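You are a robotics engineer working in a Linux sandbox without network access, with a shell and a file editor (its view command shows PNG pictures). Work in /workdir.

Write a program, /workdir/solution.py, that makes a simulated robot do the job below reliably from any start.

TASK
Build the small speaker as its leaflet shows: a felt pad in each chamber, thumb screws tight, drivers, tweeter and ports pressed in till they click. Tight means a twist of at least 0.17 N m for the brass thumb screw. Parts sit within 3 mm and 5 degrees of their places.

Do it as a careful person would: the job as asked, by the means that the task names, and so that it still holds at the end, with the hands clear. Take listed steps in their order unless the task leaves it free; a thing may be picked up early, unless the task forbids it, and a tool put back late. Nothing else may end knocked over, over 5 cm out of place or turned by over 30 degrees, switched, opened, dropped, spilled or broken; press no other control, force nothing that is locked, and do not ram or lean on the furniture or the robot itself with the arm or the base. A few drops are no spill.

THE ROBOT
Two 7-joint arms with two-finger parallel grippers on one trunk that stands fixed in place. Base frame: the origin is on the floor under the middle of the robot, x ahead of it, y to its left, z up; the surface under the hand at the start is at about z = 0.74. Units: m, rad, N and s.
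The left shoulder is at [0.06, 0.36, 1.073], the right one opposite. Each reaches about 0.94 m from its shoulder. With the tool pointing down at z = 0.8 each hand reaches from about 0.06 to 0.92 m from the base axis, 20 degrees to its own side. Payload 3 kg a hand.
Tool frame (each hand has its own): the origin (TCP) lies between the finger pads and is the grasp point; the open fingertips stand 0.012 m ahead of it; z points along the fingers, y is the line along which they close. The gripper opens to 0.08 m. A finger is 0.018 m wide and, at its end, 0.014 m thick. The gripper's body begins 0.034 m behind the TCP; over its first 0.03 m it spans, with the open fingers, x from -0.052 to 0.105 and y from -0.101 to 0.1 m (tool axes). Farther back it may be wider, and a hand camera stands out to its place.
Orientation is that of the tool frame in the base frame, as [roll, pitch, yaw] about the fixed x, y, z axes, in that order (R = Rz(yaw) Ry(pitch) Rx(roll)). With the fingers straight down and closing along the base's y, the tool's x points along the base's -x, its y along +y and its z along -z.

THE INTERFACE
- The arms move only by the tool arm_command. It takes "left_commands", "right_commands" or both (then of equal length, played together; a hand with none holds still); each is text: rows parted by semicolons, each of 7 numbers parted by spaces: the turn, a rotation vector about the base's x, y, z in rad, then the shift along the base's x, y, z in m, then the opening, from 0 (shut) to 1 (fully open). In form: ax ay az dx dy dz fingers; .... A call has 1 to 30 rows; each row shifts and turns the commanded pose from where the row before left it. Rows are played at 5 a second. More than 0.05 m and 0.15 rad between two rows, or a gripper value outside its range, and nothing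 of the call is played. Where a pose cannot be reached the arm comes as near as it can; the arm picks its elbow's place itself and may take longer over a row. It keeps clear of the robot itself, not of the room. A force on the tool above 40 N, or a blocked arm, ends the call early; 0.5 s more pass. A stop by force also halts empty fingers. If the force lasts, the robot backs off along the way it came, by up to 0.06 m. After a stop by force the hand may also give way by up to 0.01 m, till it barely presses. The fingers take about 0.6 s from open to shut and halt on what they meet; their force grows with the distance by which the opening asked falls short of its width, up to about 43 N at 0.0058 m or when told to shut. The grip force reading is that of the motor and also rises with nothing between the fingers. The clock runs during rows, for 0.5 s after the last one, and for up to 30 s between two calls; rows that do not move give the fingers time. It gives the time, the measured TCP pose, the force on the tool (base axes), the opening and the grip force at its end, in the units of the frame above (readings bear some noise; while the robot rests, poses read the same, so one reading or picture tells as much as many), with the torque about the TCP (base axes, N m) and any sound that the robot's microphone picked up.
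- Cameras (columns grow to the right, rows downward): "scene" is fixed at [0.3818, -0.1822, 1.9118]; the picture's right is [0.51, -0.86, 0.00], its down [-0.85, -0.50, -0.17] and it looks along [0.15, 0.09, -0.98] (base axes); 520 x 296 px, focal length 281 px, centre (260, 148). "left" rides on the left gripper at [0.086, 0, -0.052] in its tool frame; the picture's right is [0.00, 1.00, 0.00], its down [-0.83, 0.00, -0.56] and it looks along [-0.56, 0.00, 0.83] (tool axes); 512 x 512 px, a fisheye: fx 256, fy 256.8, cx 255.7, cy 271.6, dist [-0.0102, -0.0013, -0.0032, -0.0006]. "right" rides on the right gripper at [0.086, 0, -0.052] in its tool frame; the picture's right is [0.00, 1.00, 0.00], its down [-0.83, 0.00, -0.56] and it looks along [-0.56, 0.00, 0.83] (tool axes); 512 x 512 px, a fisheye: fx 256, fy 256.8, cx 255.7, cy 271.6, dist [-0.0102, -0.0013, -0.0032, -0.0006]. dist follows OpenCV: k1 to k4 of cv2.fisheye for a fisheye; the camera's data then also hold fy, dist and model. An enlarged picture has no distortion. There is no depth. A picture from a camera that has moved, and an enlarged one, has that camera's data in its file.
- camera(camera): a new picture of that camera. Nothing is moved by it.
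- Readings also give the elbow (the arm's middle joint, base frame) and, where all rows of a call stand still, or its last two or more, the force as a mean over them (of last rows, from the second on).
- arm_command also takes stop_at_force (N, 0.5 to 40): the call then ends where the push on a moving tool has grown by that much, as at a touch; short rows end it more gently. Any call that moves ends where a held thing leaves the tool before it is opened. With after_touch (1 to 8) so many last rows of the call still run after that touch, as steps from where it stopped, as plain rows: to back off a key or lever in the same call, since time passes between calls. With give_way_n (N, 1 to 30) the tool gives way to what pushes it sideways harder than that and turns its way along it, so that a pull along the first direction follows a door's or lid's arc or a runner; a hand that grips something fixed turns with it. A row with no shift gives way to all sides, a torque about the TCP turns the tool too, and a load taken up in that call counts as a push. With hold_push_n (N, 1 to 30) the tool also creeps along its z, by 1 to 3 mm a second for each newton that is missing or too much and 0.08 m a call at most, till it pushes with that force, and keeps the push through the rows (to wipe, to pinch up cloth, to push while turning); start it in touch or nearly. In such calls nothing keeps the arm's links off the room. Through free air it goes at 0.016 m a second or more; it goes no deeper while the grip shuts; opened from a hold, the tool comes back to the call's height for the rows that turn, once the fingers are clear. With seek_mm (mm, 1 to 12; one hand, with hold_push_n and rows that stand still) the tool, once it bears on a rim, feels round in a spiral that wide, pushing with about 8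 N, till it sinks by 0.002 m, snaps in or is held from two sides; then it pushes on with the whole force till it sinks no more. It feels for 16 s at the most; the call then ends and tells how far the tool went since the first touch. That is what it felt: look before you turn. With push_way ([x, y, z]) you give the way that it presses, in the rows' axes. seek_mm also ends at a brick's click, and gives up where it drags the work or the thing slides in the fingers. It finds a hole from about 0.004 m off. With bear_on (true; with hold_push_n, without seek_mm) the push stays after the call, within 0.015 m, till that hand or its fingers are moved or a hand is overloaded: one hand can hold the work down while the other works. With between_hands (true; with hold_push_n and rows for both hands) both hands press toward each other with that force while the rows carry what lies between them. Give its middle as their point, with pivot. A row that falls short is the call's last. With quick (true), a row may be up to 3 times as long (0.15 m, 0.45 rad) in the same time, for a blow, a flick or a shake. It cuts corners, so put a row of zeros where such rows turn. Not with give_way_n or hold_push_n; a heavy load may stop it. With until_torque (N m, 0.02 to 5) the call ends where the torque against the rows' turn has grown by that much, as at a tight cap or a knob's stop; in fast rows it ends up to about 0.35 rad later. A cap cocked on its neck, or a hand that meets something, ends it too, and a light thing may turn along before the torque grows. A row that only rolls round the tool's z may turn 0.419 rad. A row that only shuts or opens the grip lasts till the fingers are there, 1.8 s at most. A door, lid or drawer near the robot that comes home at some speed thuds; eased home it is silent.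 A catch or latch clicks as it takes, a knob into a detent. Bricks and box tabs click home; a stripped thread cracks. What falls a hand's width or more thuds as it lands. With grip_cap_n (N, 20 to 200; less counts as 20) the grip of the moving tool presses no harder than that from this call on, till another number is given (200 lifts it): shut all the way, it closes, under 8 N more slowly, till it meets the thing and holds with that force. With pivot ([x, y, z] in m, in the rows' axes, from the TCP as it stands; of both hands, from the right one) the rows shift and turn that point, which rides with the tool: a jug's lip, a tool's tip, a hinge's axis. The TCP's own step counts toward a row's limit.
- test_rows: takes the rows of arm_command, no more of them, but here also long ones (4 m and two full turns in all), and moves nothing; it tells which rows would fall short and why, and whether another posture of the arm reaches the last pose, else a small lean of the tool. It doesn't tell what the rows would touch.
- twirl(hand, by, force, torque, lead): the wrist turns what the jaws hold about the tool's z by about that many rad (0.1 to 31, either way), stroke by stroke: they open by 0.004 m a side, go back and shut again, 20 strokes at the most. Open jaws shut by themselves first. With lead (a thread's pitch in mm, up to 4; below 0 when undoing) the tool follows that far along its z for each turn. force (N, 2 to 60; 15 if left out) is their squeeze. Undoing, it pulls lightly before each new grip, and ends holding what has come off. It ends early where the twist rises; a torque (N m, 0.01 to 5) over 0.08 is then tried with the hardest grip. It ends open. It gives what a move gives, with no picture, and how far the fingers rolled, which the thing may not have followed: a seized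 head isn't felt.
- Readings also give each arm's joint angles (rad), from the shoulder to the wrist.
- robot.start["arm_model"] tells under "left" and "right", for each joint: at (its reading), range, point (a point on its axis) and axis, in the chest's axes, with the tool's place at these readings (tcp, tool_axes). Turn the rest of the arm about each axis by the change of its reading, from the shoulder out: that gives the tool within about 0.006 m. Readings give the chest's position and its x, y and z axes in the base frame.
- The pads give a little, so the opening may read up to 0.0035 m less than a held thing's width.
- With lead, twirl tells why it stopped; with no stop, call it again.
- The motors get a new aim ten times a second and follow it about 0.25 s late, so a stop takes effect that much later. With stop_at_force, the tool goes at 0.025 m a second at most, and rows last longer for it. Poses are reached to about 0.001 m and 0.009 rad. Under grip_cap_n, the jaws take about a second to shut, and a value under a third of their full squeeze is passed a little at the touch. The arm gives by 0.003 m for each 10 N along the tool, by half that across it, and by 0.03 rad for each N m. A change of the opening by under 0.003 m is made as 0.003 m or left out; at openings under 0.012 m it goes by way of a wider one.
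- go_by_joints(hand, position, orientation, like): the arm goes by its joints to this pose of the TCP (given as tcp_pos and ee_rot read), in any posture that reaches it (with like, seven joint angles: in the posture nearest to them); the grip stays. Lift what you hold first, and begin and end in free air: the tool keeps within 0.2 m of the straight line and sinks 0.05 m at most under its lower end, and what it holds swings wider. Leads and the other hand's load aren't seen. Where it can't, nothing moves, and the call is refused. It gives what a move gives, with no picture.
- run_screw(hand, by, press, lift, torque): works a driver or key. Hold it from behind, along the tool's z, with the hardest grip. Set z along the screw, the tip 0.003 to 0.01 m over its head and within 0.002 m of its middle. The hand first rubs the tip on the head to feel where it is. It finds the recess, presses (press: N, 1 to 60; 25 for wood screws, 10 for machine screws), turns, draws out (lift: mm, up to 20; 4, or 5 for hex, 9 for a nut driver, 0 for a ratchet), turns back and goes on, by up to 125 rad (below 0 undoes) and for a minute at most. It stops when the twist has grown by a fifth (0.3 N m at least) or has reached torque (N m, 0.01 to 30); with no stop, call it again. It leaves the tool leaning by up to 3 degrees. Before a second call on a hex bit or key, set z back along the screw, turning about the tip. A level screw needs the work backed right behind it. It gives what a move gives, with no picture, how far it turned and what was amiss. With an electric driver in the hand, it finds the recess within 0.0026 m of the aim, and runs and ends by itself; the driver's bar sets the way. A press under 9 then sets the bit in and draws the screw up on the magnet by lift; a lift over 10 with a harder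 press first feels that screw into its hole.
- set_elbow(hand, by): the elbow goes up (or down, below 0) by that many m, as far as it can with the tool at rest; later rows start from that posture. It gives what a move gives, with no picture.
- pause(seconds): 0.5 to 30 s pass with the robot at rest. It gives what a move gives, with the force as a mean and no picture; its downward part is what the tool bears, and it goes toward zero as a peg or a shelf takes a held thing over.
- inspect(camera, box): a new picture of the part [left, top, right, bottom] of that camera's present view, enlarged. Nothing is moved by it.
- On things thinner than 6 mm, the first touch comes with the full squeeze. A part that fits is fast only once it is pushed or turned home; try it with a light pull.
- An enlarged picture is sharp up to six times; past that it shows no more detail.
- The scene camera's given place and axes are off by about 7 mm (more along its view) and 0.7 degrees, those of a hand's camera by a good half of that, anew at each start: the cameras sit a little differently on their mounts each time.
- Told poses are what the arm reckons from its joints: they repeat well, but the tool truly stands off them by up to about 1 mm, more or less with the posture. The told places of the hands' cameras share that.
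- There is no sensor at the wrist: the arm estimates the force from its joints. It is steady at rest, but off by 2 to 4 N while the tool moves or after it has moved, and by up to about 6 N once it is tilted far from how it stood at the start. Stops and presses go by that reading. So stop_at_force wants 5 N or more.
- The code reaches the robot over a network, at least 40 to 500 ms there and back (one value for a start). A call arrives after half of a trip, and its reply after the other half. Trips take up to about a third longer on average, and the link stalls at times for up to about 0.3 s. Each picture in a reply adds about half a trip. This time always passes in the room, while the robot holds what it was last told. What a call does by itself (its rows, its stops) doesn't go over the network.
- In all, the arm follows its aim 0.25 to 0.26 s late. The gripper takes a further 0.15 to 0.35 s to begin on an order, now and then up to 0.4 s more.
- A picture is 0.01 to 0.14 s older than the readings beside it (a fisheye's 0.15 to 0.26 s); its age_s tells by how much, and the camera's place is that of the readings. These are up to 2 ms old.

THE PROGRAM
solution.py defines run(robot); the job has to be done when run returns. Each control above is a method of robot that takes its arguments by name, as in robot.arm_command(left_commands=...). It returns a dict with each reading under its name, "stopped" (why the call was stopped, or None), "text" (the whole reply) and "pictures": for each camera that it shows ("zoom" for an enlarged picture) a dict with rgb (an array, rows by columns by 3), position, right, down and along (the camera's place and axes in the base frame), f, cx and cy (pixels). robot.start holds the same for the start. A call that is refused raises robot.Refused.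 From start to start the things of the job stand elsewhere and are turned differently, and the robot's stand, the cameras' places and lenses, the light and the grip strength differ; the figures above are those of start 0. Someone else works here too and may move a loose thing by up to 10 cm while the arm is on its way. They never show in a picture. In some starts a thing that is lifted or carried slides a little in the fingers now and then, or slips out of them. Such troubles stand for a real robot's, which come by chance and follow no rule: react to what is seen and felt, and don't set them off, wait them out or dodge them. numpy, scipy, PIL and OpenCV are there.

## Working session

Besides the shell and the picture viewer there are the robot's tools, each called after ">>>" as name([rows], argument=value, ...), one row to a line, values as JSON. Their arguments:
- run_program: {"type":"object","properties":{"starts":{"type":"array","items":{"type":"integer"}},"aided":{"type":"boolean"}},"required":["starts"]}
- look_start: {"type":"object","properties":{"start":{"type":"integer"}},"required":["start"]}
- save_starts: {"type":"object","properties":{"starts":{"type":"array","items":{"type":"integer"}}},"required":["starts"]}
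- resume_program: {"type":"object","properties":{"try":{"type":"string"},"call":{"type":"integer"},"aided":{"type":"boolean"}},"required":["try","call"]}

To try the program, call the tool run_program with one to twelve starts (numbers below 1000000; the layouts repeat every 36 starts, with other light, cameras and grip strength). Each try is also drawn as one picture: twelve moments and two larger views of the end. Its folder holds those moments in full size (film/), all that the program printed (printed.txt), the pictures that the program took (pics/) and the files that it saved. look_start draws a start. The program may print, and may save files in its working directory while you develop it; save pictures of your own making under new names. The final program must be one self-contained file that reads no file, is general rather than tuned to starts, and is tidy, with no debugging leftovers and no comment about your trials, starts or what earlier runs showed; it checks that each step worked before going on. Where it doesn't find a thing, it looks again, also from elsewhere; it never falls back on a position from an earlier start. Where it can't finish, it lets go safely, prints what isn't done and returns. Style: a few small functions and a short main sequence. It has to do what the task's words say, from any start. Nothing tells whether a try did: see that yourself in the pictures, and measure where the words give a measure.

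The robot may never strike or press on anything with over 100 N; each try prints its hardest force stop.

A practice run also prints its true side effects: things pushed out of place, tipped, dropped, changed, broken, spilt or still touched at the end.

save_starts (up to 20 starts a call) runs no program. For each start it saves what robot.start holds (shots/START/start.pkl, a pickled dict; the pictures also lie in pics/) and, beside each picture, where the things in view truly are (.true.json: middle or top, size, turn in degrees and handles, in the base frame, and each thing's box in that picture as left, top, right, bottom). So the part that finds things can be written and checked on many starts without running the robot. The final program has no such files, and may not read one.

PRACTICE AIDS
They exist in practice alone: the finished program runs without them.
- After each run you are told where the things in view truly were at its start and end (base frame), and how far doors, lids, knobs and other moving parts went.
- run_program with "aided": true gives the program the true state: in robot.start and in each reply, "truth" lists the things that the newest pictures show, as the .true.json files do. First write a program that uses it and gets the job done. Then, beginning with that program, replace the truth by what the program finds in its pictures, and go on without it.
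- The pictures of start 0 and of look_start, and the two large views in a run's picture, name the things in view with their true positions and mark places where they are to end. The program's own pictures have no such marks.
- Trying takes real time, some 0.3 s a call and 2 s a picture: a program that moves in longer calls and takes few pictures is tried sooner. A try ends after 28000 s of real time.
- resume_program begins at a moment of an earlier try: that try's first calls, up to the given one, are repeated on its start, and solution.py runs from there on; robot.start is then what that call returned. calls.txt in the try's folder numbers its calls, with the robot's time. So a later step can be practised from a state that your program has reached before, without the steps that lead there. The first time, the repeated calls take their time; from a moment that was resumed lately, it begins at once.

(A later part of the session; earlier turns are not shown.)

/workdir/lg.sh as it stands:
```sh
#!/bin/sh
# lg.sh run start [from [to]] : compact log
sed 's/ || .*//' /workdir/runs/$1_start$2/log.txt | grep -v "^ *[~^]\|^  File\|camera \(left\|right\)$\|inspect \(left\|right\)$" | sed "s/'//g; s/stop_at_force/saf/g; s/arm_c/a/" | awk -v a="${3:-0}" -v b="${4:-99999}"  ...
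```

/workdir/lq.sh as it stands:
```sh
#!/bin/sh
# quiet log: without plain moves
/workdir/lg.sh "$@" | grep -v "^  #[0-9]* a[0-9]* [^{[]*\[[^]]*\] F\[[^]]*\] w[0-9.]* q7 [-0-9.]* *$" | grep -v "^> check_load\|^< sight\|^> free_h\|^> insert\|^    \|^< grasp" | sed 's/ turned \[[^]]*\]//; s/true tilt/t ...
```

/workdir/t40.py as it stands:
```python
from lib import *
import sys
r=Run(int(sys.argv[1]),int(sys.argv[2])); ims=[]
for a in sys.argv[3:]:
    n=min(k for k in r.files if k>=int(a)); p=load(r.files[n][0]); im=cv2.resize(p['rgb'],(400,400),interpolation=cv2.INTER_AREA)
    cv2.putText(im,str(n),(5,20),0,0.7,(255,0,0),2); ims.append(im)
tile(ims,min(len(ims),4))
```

View /workdir/m.png

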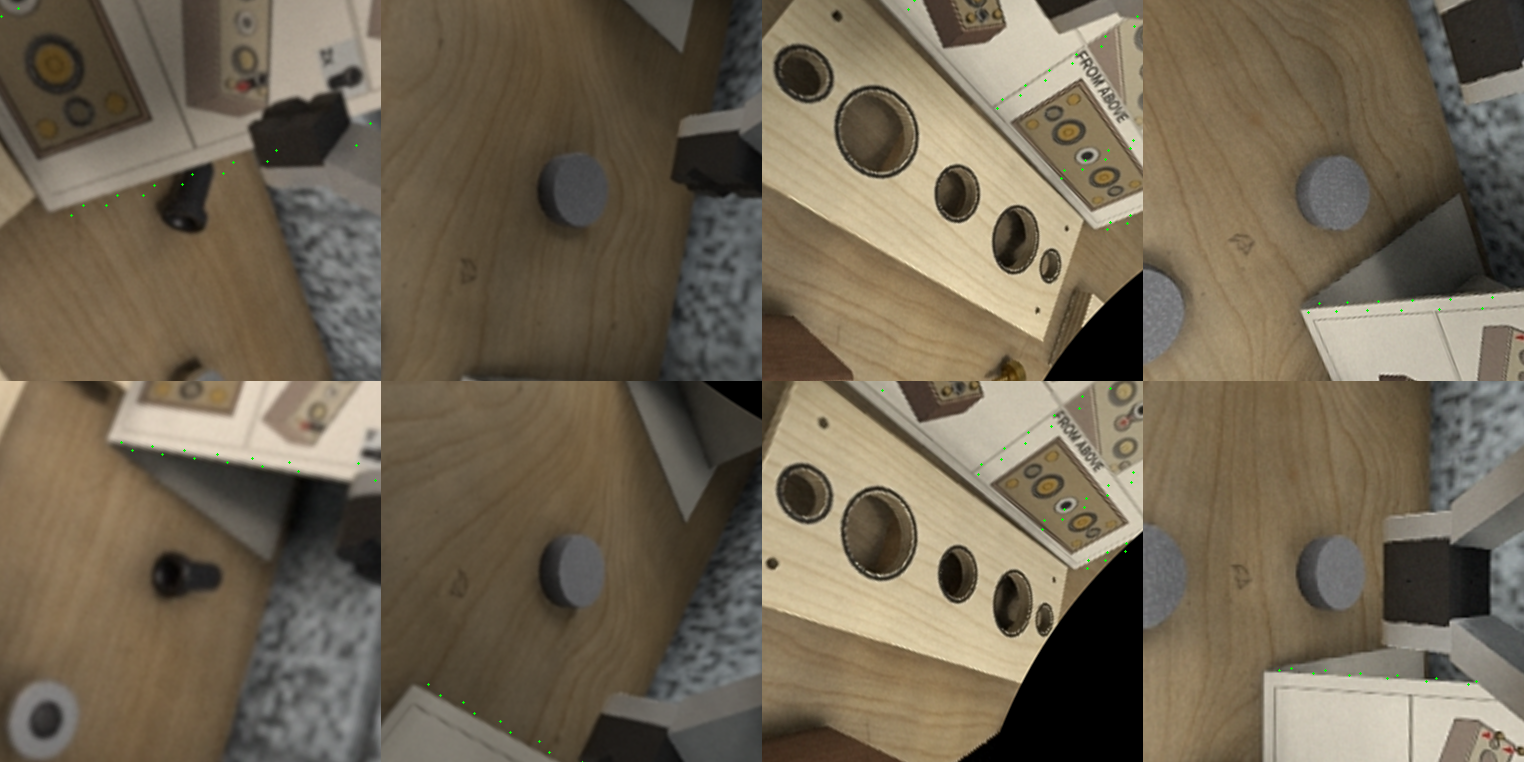

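```bash
cd /workdir && W=210 ./lq.sh 021 2 34 | grep -v "go_by" | head -70; python3 t40.py 21 2 $(grep -n "inspect\|camera" runs/021_start2/log.txt | sed 's/.*#\([0-9]*\).*/\1/' | awk '$1>70' | awk 'NR%3==1' | head -8)
```

```text
< search 4s brace 0.83 [0.565 0.332 0.825] t0 | 0.54 [0.549 0.263 0.745] t90 | 0.51 [0.529 0.338 0.825] t0 | 0.50 [0.54  0.316 0.745] t90 | 0.38 [0.537 0.292 0.772] t90 | 0.37 [0.486 0.323 0.823] t0
< locate 5s [0.5648 0.3317 0.8248] yaw 99.9 tilt 0 [err [ 1.8 -0.3 -0.2] tt 0 yaw -80.0]
< plan 0s left final True w 0.009 lean 0 cam 100
  fit pick brace merit 0.91 moved [ 0.  -0.6  0.7] [err [ 1.8 -0.8  0.5] tt 0 yaw -80.0]
  #44 a10 t161.7 L p[0.5649,0.3337,0.8186] F[-0.5,-0.3,0.5] w0.0289 q7 -1.349 {saf: 8} 
  fit sight cabinet merit 0.96 moved [0.  0.2 0.4] [err [ 1.6 -1.4  0.4] tt 0 yaw 161.0]
  fit check_load brace merit 0.74 moved [ 2.3  0.1 -1.4] [err [ 2.  -0.6 -1.3] tt 1 yaw -109.0]
  fit check_load brace merit 0.75 moved [ 2.3  0.2 -6.7] [err [ 1.8 -1.1 -0.6] tt 1 yaw -109.0]
  fit check_load brace merit 0.77 moved [ 1.9 -1.2 -1.1] [err [ 1.8 -1.1 -0.6] tt 1 yaw -109.0]
< check_load 1s True held [-0.0016  0.0019 -0.0056] z [-0.029  0.005 -1.   ] [err [ 2.  -0.6 -1.3] tt 1 yaw -109.0]
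  #51 a30 t177.6 L p[0.4031,0.0711,0.8268] F[1.9,-4.2,1.2] w0.0087 q7 -1.14 {saf: 8} 
  #52 a5 t179.1 L p[0.4031,0.0712,0.8196] F[2.1,-3.6,0.8] w0.0087 q7 -1.127 {saf: 8} [stopped in row 4 (left hand): TOUCH]
> finished [ 0.0385  0.     -0.015 ]
  fit sight cabinet merit 0.95 moved [ 0.  -0.2  0.3] [err [ 2.7 -1.6  0.3] tt 0 yaw 161.0]
  fit hover brace merit 0.60 moved [-0.  -0.   0.3] [err [ 2.2 -2.2  0.6] tt 0 yaw -109.0]
  #58 a11 t187.7 L p[0.4043,0.0686,0.838] F[-0.9,-0.3,0.4] w0.0 q7 -1.028 {saf: 6} [stopped in row 10 (left hand): TOUCH]
  #59 a10 t190.3 L p[0.4046,0.0685,0.8378] F[-1.6,0.3,10.7] w0.0 q7 -1.028 {hold_push_n: 10} 
< finished 0s True
> fetch ===== brace (1 to go) after call 59
< search 4s brace 0.80 [0.514 0.323 0.825] t0 | 0.46 [0.568 0.318 0.744] t90 | 0.41 [0.543 0.317 0.744] t90 | 0.25 [0.41  0.22  0.825] t0 | 0.24 [0.615 0.326 0.771] t90 | 0.24 [0.536 0.285 0.826] t0
< locate 6s [0.5144 0.3229 0.8245] yaw 99.8 tilt 0 [err [ 2.3 -1.1 -0.5] tt 0 yaw -80.0]
< plan 1s left final True w 0.009 lean 0 cam 100
  fit pick brace merit 0.83 moved [ 0.  -0.4  0.9] [err [ 2.3 -1.5  0.4] tt 0 yaw -80.0]
  #70 a10 t218.2 L p[0.5148,0.3219,0.8192] F[-0.1,0.3,-0.1] w0.029 q7 -1.251 {saf: 8} 
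  fit sight cabinet merit 0.97 moved [-0.1  0.4  0. ] [err [ 2.5 -1.2  0. ] tt 0 yaw 161.0]
  fit check_load brace merit 0.41 moved [  2.5   0.6 -20.3] [err [ -8.9 -36.5  -2.6] tt 12 yaw -108.0]
  fit check_load brace merit 0.42 moved [  4.2   5.5 -22.7] [err [ -8.6 -35.6  -4.2] tt 12 yaw -108.0]
< check_load 0s True held [0.0021 0.0021 0.014 ] z [-0.365 -0.018 -0.931] [err [ -8.9 -36.5  -2.6] tt 12 yaw -108.0]
  #76 a4 t227.4 L p[0.4766,0.0456,0.9336] F[0.4,-1.0,-0.6] w0.0 q7 -1.709  [stopped in row 4 (left hand): the held thing left the tool]
!! insert: the brace slipped out
> finished [-0.0385  0.     -0.015 ]
  fit sight cabinet merit 0.93 moved [-2.7  1.9  0.3] [err [-0.2  0.8  0.3] tt 0 yaw 161.0]
  fit hover brace merit 0.17 moved [ 1.5 -0.4 -0.3] [err [  4.7   0.7 -13.1] tt 90 yaw -12.0]
< finished 1s False
> fetch ===== brace (1 to go) after call 82
< search 7s brace 0.61 [0.472 0.036 0.827] t11 | 0.48 [0.381 0.102 0.926] t0 | 0.41 [0.393 0.053 0.745] t90 | 0.40 [0.322 0.085 0.909] t0 | 0.38 [0.343 0.037 0.925] t0 | 0.36 [0.351 0.093 0.83 ] t90
< locate 9s [0.4723 0.0361 0.8272] yaw 78.0 tilt 11 [err [  4.   -0.9 -10.1] tt 90 yaw -12.0]
< plan 1s right final True w 0.009 lean 11 cam -102
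  fit pick brace merit 0.04 moved [-4.6 -4.5  0.1] [err [ -0.5  -5.5 -10. ] tt 90 yaw -12.0]
!! fetch: the brace is no longer there
> finished [-0.0385  0.     -0.015 ]
  fit sight cabinet merit 0.93 moved [-0.2 -0.4  0.3] [err [-0.3  0.3  0.3] tt 0 yaw 161.0]
  fit hover brace merit 0.21 moved [ 0.8 -0.3  0.1] [err [  3.7   0.4 -12.5] tt 90 yaw -12.0]
< finished 0s False
> fetch ===== brace (1 to go) after call 97
< search 7s brace 0.50 [0.407 0.015 0.91 ] t0 | 0.44 [0.396 0.083 0.745] t90 | 0.37 [0.376 0.026 0.91 ] t0 | 0.27 [0.512 0.209 0.745] t90 | 0.26 [0.496 0.131 0.824] t0 | 0.25 [0.467 0.033 0.824] t0
< locate 8s [0.4069 0.0153 0.9097] yaw -18.6 tilt 0 [err [-64.1 -28.7  71.7] tt 90 yaw -12.0]
< plan 1s right final True w 0.009 lean 0 cam 161
  fit pick brace merit 0.45 moved [-0.1  1.6 -0.3] [err [-64.1 -27.2  71.4] tt 90 yaw -12.0]
  #109 a10 t333.5 R p[0.4059,0.0185,0.9019] F[0.5,0.3,-0.5] w0.0296 q7 1.356 {saf: 8} 
!! grasp: the grip on the brace failed
> fetch ===== brace (1 to go) after call 112
< search 5s brace 0.37 [0.307 0.028 0.925] t0 | 0.36 [0.532 0.033 0.831] t90 | 0.35 [0.562 0.038 0.744] t90 | 0.34 [ 0.477 -0.012  0.744] t90 | 0.33 [0.483 0.055 0.826] t0 | 0.32 [0.319 0.024 0.845] t90
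> survey 
< search 19s brace 0.53 [0.541 0.316 0.745] t90 | 0.50 [0.52  0.3   0.771] t90 | 0.42 [0.493 0.351 0.852] t0 | 0.39 [0.551 0.347 0.852] t0 | 0.39 [0.72  0.046 0.768] t90 | 0.38 [ 0.677 -0.217  0.77 ] t90
< search 3s brace 0.52 [0.477 0.33  0.824] t0 | 0.48 [0.588 0.324 0.771] t90 | 0.39 [0.524 0.394 0.777] t97 | 0.27 [0.416 0.233 0.825] t0 | 0.23 [0.542 0.337 0.852] t0 | 0.21 [0.552 0.277 0.851] t0
< locate 31s [0.4765 0.3297 0.8237] yaw 99.9 tilt 0 [err [ 74.6 259.8  -1.3] tt 0 yaw -109.0]
!! plan: no hand gets to the brace
> fetch ===== brace (1 to go) after call 145
< search 8s brace 0.55 [0.592 0.323 0.744] t90 | 0.52 [0.584 0.346 0.77 ] t90 | 0.39 [ 0.701 -0.02   0.78 ] t90 | 0.37 [0.683 0.164 0.781] t90 | 0.34 [0.55  0.32  0.745] t90 | 0.34 [0.72  0.084 0.773] t89
< locate 9s [0.5923 0.3228 0.7444] yaw 99.7 tilt 90 [err [ 83.8 272.4 -55.6] tt 90 yaw -12.0]
!! plan: no hand gets to the brace
```

View /workdir/m.png

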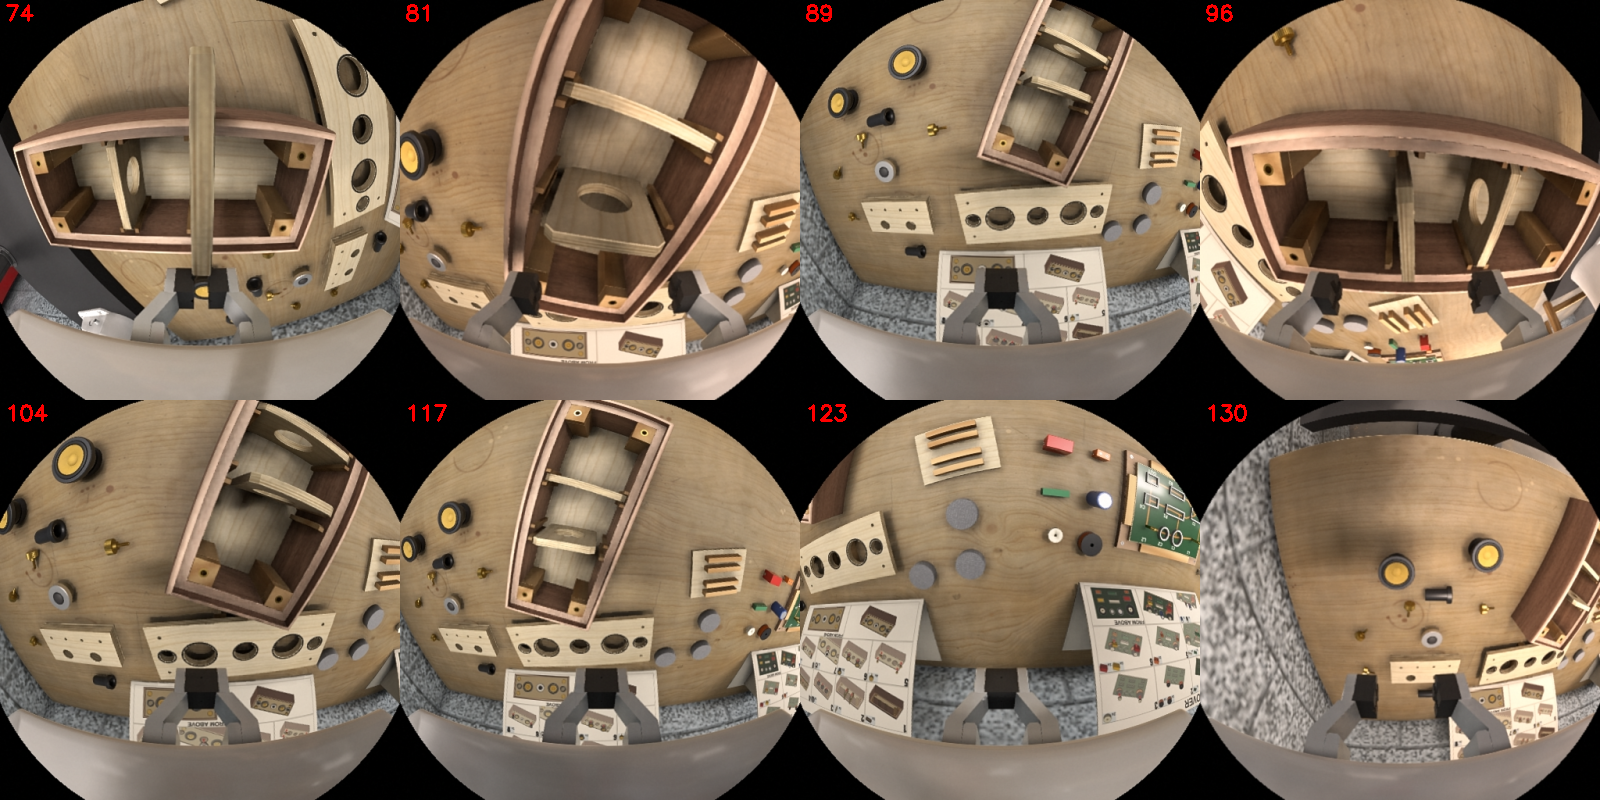

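```bash
cd /workdir && n=$(grep "===== felt" runs/021_start9/log.txt | sed -n 3p | awk '{print $NF}'); W=190 ./lq.sh 021 9 $n | grep -v "go_by" | head -24; echo; W=190 ./lq.sh 021 4 | grep -B9 -A22 -m1 "finished.*False" | grep -v go_by; echo;  W=190 ./lq.sh 021 13 | grep -B16 -m1 "does not go" | grep -v go_by
```

```text
> fetch ===== felt pad (2 to go) after call 147
< search 1s felt pad 0.29 [ 0.466 -0.22   0.753] t87
< search 2s felt pad 0.96 [0.768 0.362 0.76 ] t0 | 0.45 [0.736 0.56  0.784] t78 | 0.37 [0.745 0.578 0.762] t41 | -0.81 [0.652 0.494 0.72 ] t90
< locate 5s [0.768  0.3615 0.76  ] yaw 0.0 tilt 0 [err [-2.   0.5  0. ] tt 0 yaw 62.0]
< plan 1s left final True w 0.054 lean 0 cam 180
  fit pick felt pad merit 0.90 moved [ 0.8 -0.4  0. ] [err [-1.2  0.1  0. ] tt 0 yaw 62.0]
  #169 a10 t458.1 L p[0.7684,0.3619,0.7559] F[-0.5,-0.7,-1.1] w0.0741 q7 0.033 {saf: 8} 
  fit sight cabinet merit 0.61 moved [-2.5 -0.3  0.3] [err [-1.7  0.8  0.3] tt 0 yaw -35.0]
< check_load 0s True held [ 0.0002 -0.0007 -0.0013] z [-0.002  0.002 -1.   ] [err [-1.7 -0.7  0.2] tt 0 yaw 58.0]
  #175 a12 t470.4 L p[0.6097,0.0337,0.8307] F[-1.0,0.0,-1.0] w0.0369 q7 0.545 {saf: 8} 
> finished [-0.085  0.    -0.071]
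< finished 2s True
> fetch ===== felt pad (1 to go) after call 182
< search 3s felt pad 0.32 [0.672 0.569 0.767] t90 | -0.38 [0.761 0.568 0.745] t78 | -1.08 [0.676 0.486 0.717] t90 | -1.70 [0.758 0.495 0.717] t90
> survey 
< search 15s felt pad 0.53 [0.671 0.563 0.767] t90 | 0.22 [0.756 0.015 0.801] t90 | 0.15 [0.777 0.183 0.76 ] t0 | 0.14 [ 0.79  -0.009  0.801] t90 | 0.13 [0.539 0.064 0.852] t90 | 0.11 [0.794
> survey 
< search 23s felt pad 0.61 [0.654 0.571 0.767] t90 | 0.34 [ 0.787 -0.003  0.752] t128 | 0.26 [ 0.515 -0.41   0.767] t54 | 0.18 [0.795 0.14  0.801] t90 | 0.17 [0.774 0.153 0.76 ] t0 | 0.17 [ 
< search 3s felt pad 0.26 [0.673 0.567 0.767] t90 | -0.41 [0.763 0.567 0.744] t60 | -1.07 [0.676 0.487 0.718] t90 | -1.49 [0.749 0.5   0.722] t90
> survey 
< search 23s felt pad 0.61 [0.654 0.572 0.767] t90 | 0.30 [ 0.523 -0.401  0.767] t90 | 0.25 [ 0.785 -0.003  0.751] t123 | 0.20 [0.795 0.141 0.801] t90 | 0.14 [ 0.79  -0.01   0.801] t90 | 0.1
< search 2s felt pad 0.32 [0.672 0.568 0.767] t90 | -0.32 [0.763 0.565 0.747] t57 | -1.05 [0.676 0.486 0.718] t90 | -1.50 [0.75  0.499 0.722] t90
!! locate: no loose felt pad was found

< search 1s felt pad 0.95 [0.406 0.001 0.76 ] t0 | -0.07 [ 0.669 -0.076  0.861] t0 | -0.10 [ 0.653 -0.085  0.868] t90
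< locate 2s [0.4062 0.0015 0.76  ] yaw 0.0 tilt 0 [err [-1.8 -0.5  0. ] tt 0 yaw 175.0]
< plan 1s left final True w 0.054 lean 0 cam 180
  fit pick felt pad merit 0.67 moved [0.7 0.8 0. ] [err [-1.   0.2  0. ] tt 0 yaw 175.0]
  #121 a10 t347.9 L p[0.4068,0.002,0.7558] F[0.4,-1.5,0.6] w0.0734 q7 0.977 {saf: 8} 
  fit sight cabinet merit 0.92 moved [-0.9  1.3  0.4] [err [-2.3 -0.4  0.4] tt 0 yaw -88.0]
< check_load 0s True held [ 0.0006  0.0005 -0.0028] z [ 0.     0.001 -1.   ] [err [ 0.3 -0.5  0.5] tt 1 yaw 173.0]
  #127 a11 t359.1 L p[0.5937,0.073,0.8339] F[-0.4,0.3,1.4] w0.0367 q7 0.62 {saf: 8} 
> finished [ 0.     0.    -0.071]
< finished 1s False
> fetch ===== felt pad (2 to go) after call 136
< search 7s felt pad 0.76 [0.606 0.075 0.841] t98 | 0.73 [0.595 0.074 0.866] t99 | 0.50 [0.761 0.175 0.802] t90 | 0.43 [0.753 0.124 0.813] t67 | 0.36 [0.741 0.169 0.837] t46 | 0.12 [ 0.757 -
< locate 9s [0.6061 0.0753 0.8413] yaw -1.7 tilt 98 [err [-71.  -11.8 -49.4] tt 0 yaw -72.0]
< plan 1s left final False w 0 lean 0 cam 180
  fit pick felt pad merit 0.60 moved [-18.8  -0.5   0. ] [err [-12.7  -1.2  35.6] tt 0 yaw 172.0]
  #146 a10 t403.1 L p[0.5929,0.0744,0.8463] F[-0.9,-2.3,-2.8] w0.0459 q7 0.597 {saf: 8} 
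!! grasp: the grip on the felt pad failed
> finished [ 0.     0.    -0.071]
< finished 1s True
> fetch ===== felt pad (1 to go) after call 155
< search 3s felt pad 0.92 [0.894 0.313 0.76 ] t0 | 0.25 [0.738 0.043 0.802] t90 | 0.22 [0.754 0.163 0.802] t90 | 0.19 [0.666 0.063 0.789] t0 | 0.10 [ 0.736 -0.039  0.795] t0 | 0.08 [0.753 0.
< locate 4s [0.8941 0.3135 0.76  ] yaw 0.0 tilt 0 [err [-0.9 -1.5  0. ] tt 0 yaw -74.0]
!! plan: no hand gets to the felt pad
> fetch ===== felt pad (1 to go) after call 162
< search 3s felt pad 0.92 [0.894 0.313 0.76 ] t0 | 0.67 [0.667 0.193 0.802] t90 | 0.44 [0.664 0.069 0.795] t0 | 0.34 [0.666 0.145 0.802] t90 | 0.25 [0.738 0.043 0.802] t90 | 0.22 [0.753 0.16
< locate 4s [0.894  0.3135 0.76  ] yaw 0.0 tilt 0 [err [-1.  -1.5  0. ] tt 0 yaw -74.0]
!! plan: no hand gets to the felt pad
> fetch ===== felt pad (1 to go) after call 169
< search 3s felt pad 0.92 [0.894 0.313 0.76 ] t0 | 0.65 [0.667 0.197 0.802] t90 | 0.59 [0.667 0.173 0.802] t90 | 0.38 [ 0.735 -0.017  0.802] t90 | 0.30 [0.667 0.066 0.795] t0 | 0.26 [0.738 0
< locate 4s [0.894  0.3135 0.76  ] yaw 0.0 tilt 0 [err [-1.  -1.5  0. ] tt 0 yaw -74.0]
!! plan: no hand gets to the felt pad
> fetch ===== felt pad (1 to go) after call 176

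  #117 a10 t359.0 L p[0.4228,0.2622,0.7559] F[0.8,-1.3,3.3] w0.0739 q7 0.143 {saf: 8} 
  fit sight cabinet merit 0.93 moved [ 0.2 -0.3  0.3] [err [ 2.6 -0.1  0.3] tt 0 yaw -90.0]
< check_load 0s True held [-0.0003 -0.0003 -0.0033] z [ 0.002  0.    -1.   ] [err [ 3.5 -0.9  0.2] tt 0 yaw 171.0]
  #123 a10 t371.6 L p[0.5825,-0.0093,0.8372] F[1.5,-0.1,5.0] w0.0386 q7 0.59 {saf: 8} [stopped in row 10 (left hand): TOUCH]
> finished [ 0.     0.    -0.071]
< finished 1s True
> fetch ===== felt pad (2 to go) after call 132
< search 3s felt pad 0.97 [0.744 0.213 0.76 ] t0 | 0.86 [0.852 0.358 0.76 ] t0 | 0.41 [ 0.752 -0.069  0.769] t148 | 0.17 [ 0.762 -0.184  0.789] t0 | 0.15 [0.748 0.074 0.802] t90 | 0.12 [0.76
< locate 5s [0.7444 0.2131 0.76  ] yaw 0.0 tilt 0 [err [ 2.4 -0.9  0. ] tt 0 yaw 101.0]
< plan 0s left final True w 0.054 lean 0 cam 180
  fit pick felt pad merit 0.91 moved [1.1 0.4 0. ] [err [ 3.5 -0.5  0. ] tt 0 yaw 101.0]
  #143 a10 t426.0 L p[0.7468,0.2132,0.7551] F[1.9,-1.3,2.7] w0.0736 q7 0.117 {saf: 8} 
  fit sight cabinet merit 0.54 moved [0.1 0.6 0. ] [err [2.7 0.5 0. ] tt 0 yaw -90.0]
  fit sight cabinet merit 0.53 moved [-0.   0.6  0.2] [err [2.6 0.5 0.2] tt 0 yaw -90.0]
  fit sight cabinet merit 0.53 moved [-0.2  0.4  0. ] [err [2.6 0.5 0. ] tt 0 yaw -90.0]
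  fit sight cabinet merit 0.54 moved [0.  0.2 0.4] [err [2.7 0.3 0.4] tt 0 yaw -90.0]
!! insert: the felt pad does not go into its seat
```

```bash
cd /workdir && n=$(grep "===== felt" runs/021_start9/log.txt | sed -n 1p | awk '{print $NF}'); W=190 ./lq.sh 021 9 $n 147| grep -v "go_by" | head -34; python3 t40.py 21 4 131 133 135 150 152 154
```

```text
  #85 a10 t242.2 L p[0.571,0.0582,0.8371] F[-3.6,2.9,10.5] w0.0 q7 1.421 {hold_push_n: 10} 
< finished 0s True
> fetch ===== felt pad (3 to go) after call 85
< search 18s felt pad 0.84 [0.438 0.338 0.76 ] t0 | 0.76 [0.913 0.359 0.76 ] t0 | 0.73 [0.769 0.362 0.76 ] t0 | 0.60 [0.654 0.571 0.767] t90 | 0.22 [ 0.785 -0.003  0.751] t122 | 0.16 [ 0.791
< search 2s felt pad 0.97 [0.438 0.338 0.76 ] t0 | 0.30 [ 0.749 -0.086  0.883] t102 | 0.20 [ 0.729 -0.06   0.886] t115 | 0.08 [0.707 0.026 0.868] t70 | 0.03 [0.723 0.023 0.857] t17 | -0.03 [
< locate 22s [0.4376 0.3379 0.76  ] yaw 0.0 tilt 0 [err [-1.4  0.9  0. ] tt 0 yaw 35.0]
< plan 1s left final True w 0.054 lean 0 cam 150
  fit pick felt pad merit 0.92 moved [ 0.7 -0.4  0. ] [err [-0.6  0.5  0. ] tt 0 yaw 35.0]
  #96 a10 t285.0 L p[0.4385,0.3369,0.7556] F[-0.5,-1.1,0.4] w0.0738 q7 -0.942 {saf: 8} 
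  fit sight cabinet merit 0.96 moved [0.1 0.  0.1] [err [-2.2 -0.2  0.1] tt 0 yaw -35.0]
< check_load 0s True held [ 0.0003  0.0005 -0.0023] z [-0.002 -0.004 -1.   ] [err [-0.8 -0.2 -0.4] tt 0 yaw 88.0]
  #102 a11 t297.1 L p[0.539,0.08,0.8372] F[-1.1,-0.9,4.2] w0.0366 q7 0.682 {saf: 8} 
> finished [ 0.     0.    -0.071]
< finished 1s True
> fetch ===== felt pad (2 to go) after call 109
< search 1s felt pad 0.93 [0.768 0.362 0.76 ] t0 | 0.92 [0.911 0.359 0.76 ] t0
< locate 2s [0.9112 0.3585 0.76  ] yaw 0.0 tilt 0 [err [-1.8  0.5  0. ] tt 0 yaw 45.0]
< plan 1s left final False w 0 lean 30 cam 0
  fit pick felt pad merit 0.55 moved [-0.8 -0.4  0. ] [err [-2.5  0.1  0. ] tt 0 yaw 45.0]
  #121 a10 t341.2 L p[0.9111,0.3578,0.7668] F[0.7,0.3,0.6] w0.0645 q7 -3.082 {saf: 8} 
> lay_down 
  #126 a9 t356.9 L p[0.4207,-0.1012,0.7673] F[0.1,-0.8,0.3] w0.0339 q7 -0.178 {saf: 6} 
< search 1s felt pad 0.96 [ 0.419 -0.099  0.76 ] t0 | 0.27 [ 0.467 -0.22   0.752] t87
< locate 2s [ 0.4189 -0.0994  0.76  ] yaw 0.0 tilt 0 [err [-1.1  0.6  0. ] tt 0 yaw -180.0]
< plan 1s right final True w 0.054 lean 0 cam 180
  fit pick felt pad merit 0.90 moved [ 1.1 -0.8  0. ] [err [ 0.  -0.1  0. ] tt 0 yaw -180.0]
  #140 a10 t393.0 R p[0.4202,-0.0998,0.7557] F[1.8,1.2,3.0] w0.0741 q7 1.258 {saf: 8} 
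  fit sight cabinet merit 0.62 moved [2.9 0.4 0.5] [err [0.7 0.1 0.5] tt 0 yaw -35.0]
< check_load 0s True held [-0.0001 -0.0006 -0.0031] z [-0.004 -0.004 -1.   ] [err [-0.7 -1.1  0.4] tt 0 yaw -176.0]
  #146 a10 t403.3 R p[0.6111,0.0328,0.8341] F[0.9,1.1,2.0] w0.0366 q7 0.813 {saf: 8} 
> fetch ===== felt pad (2 to go) after call 147
```

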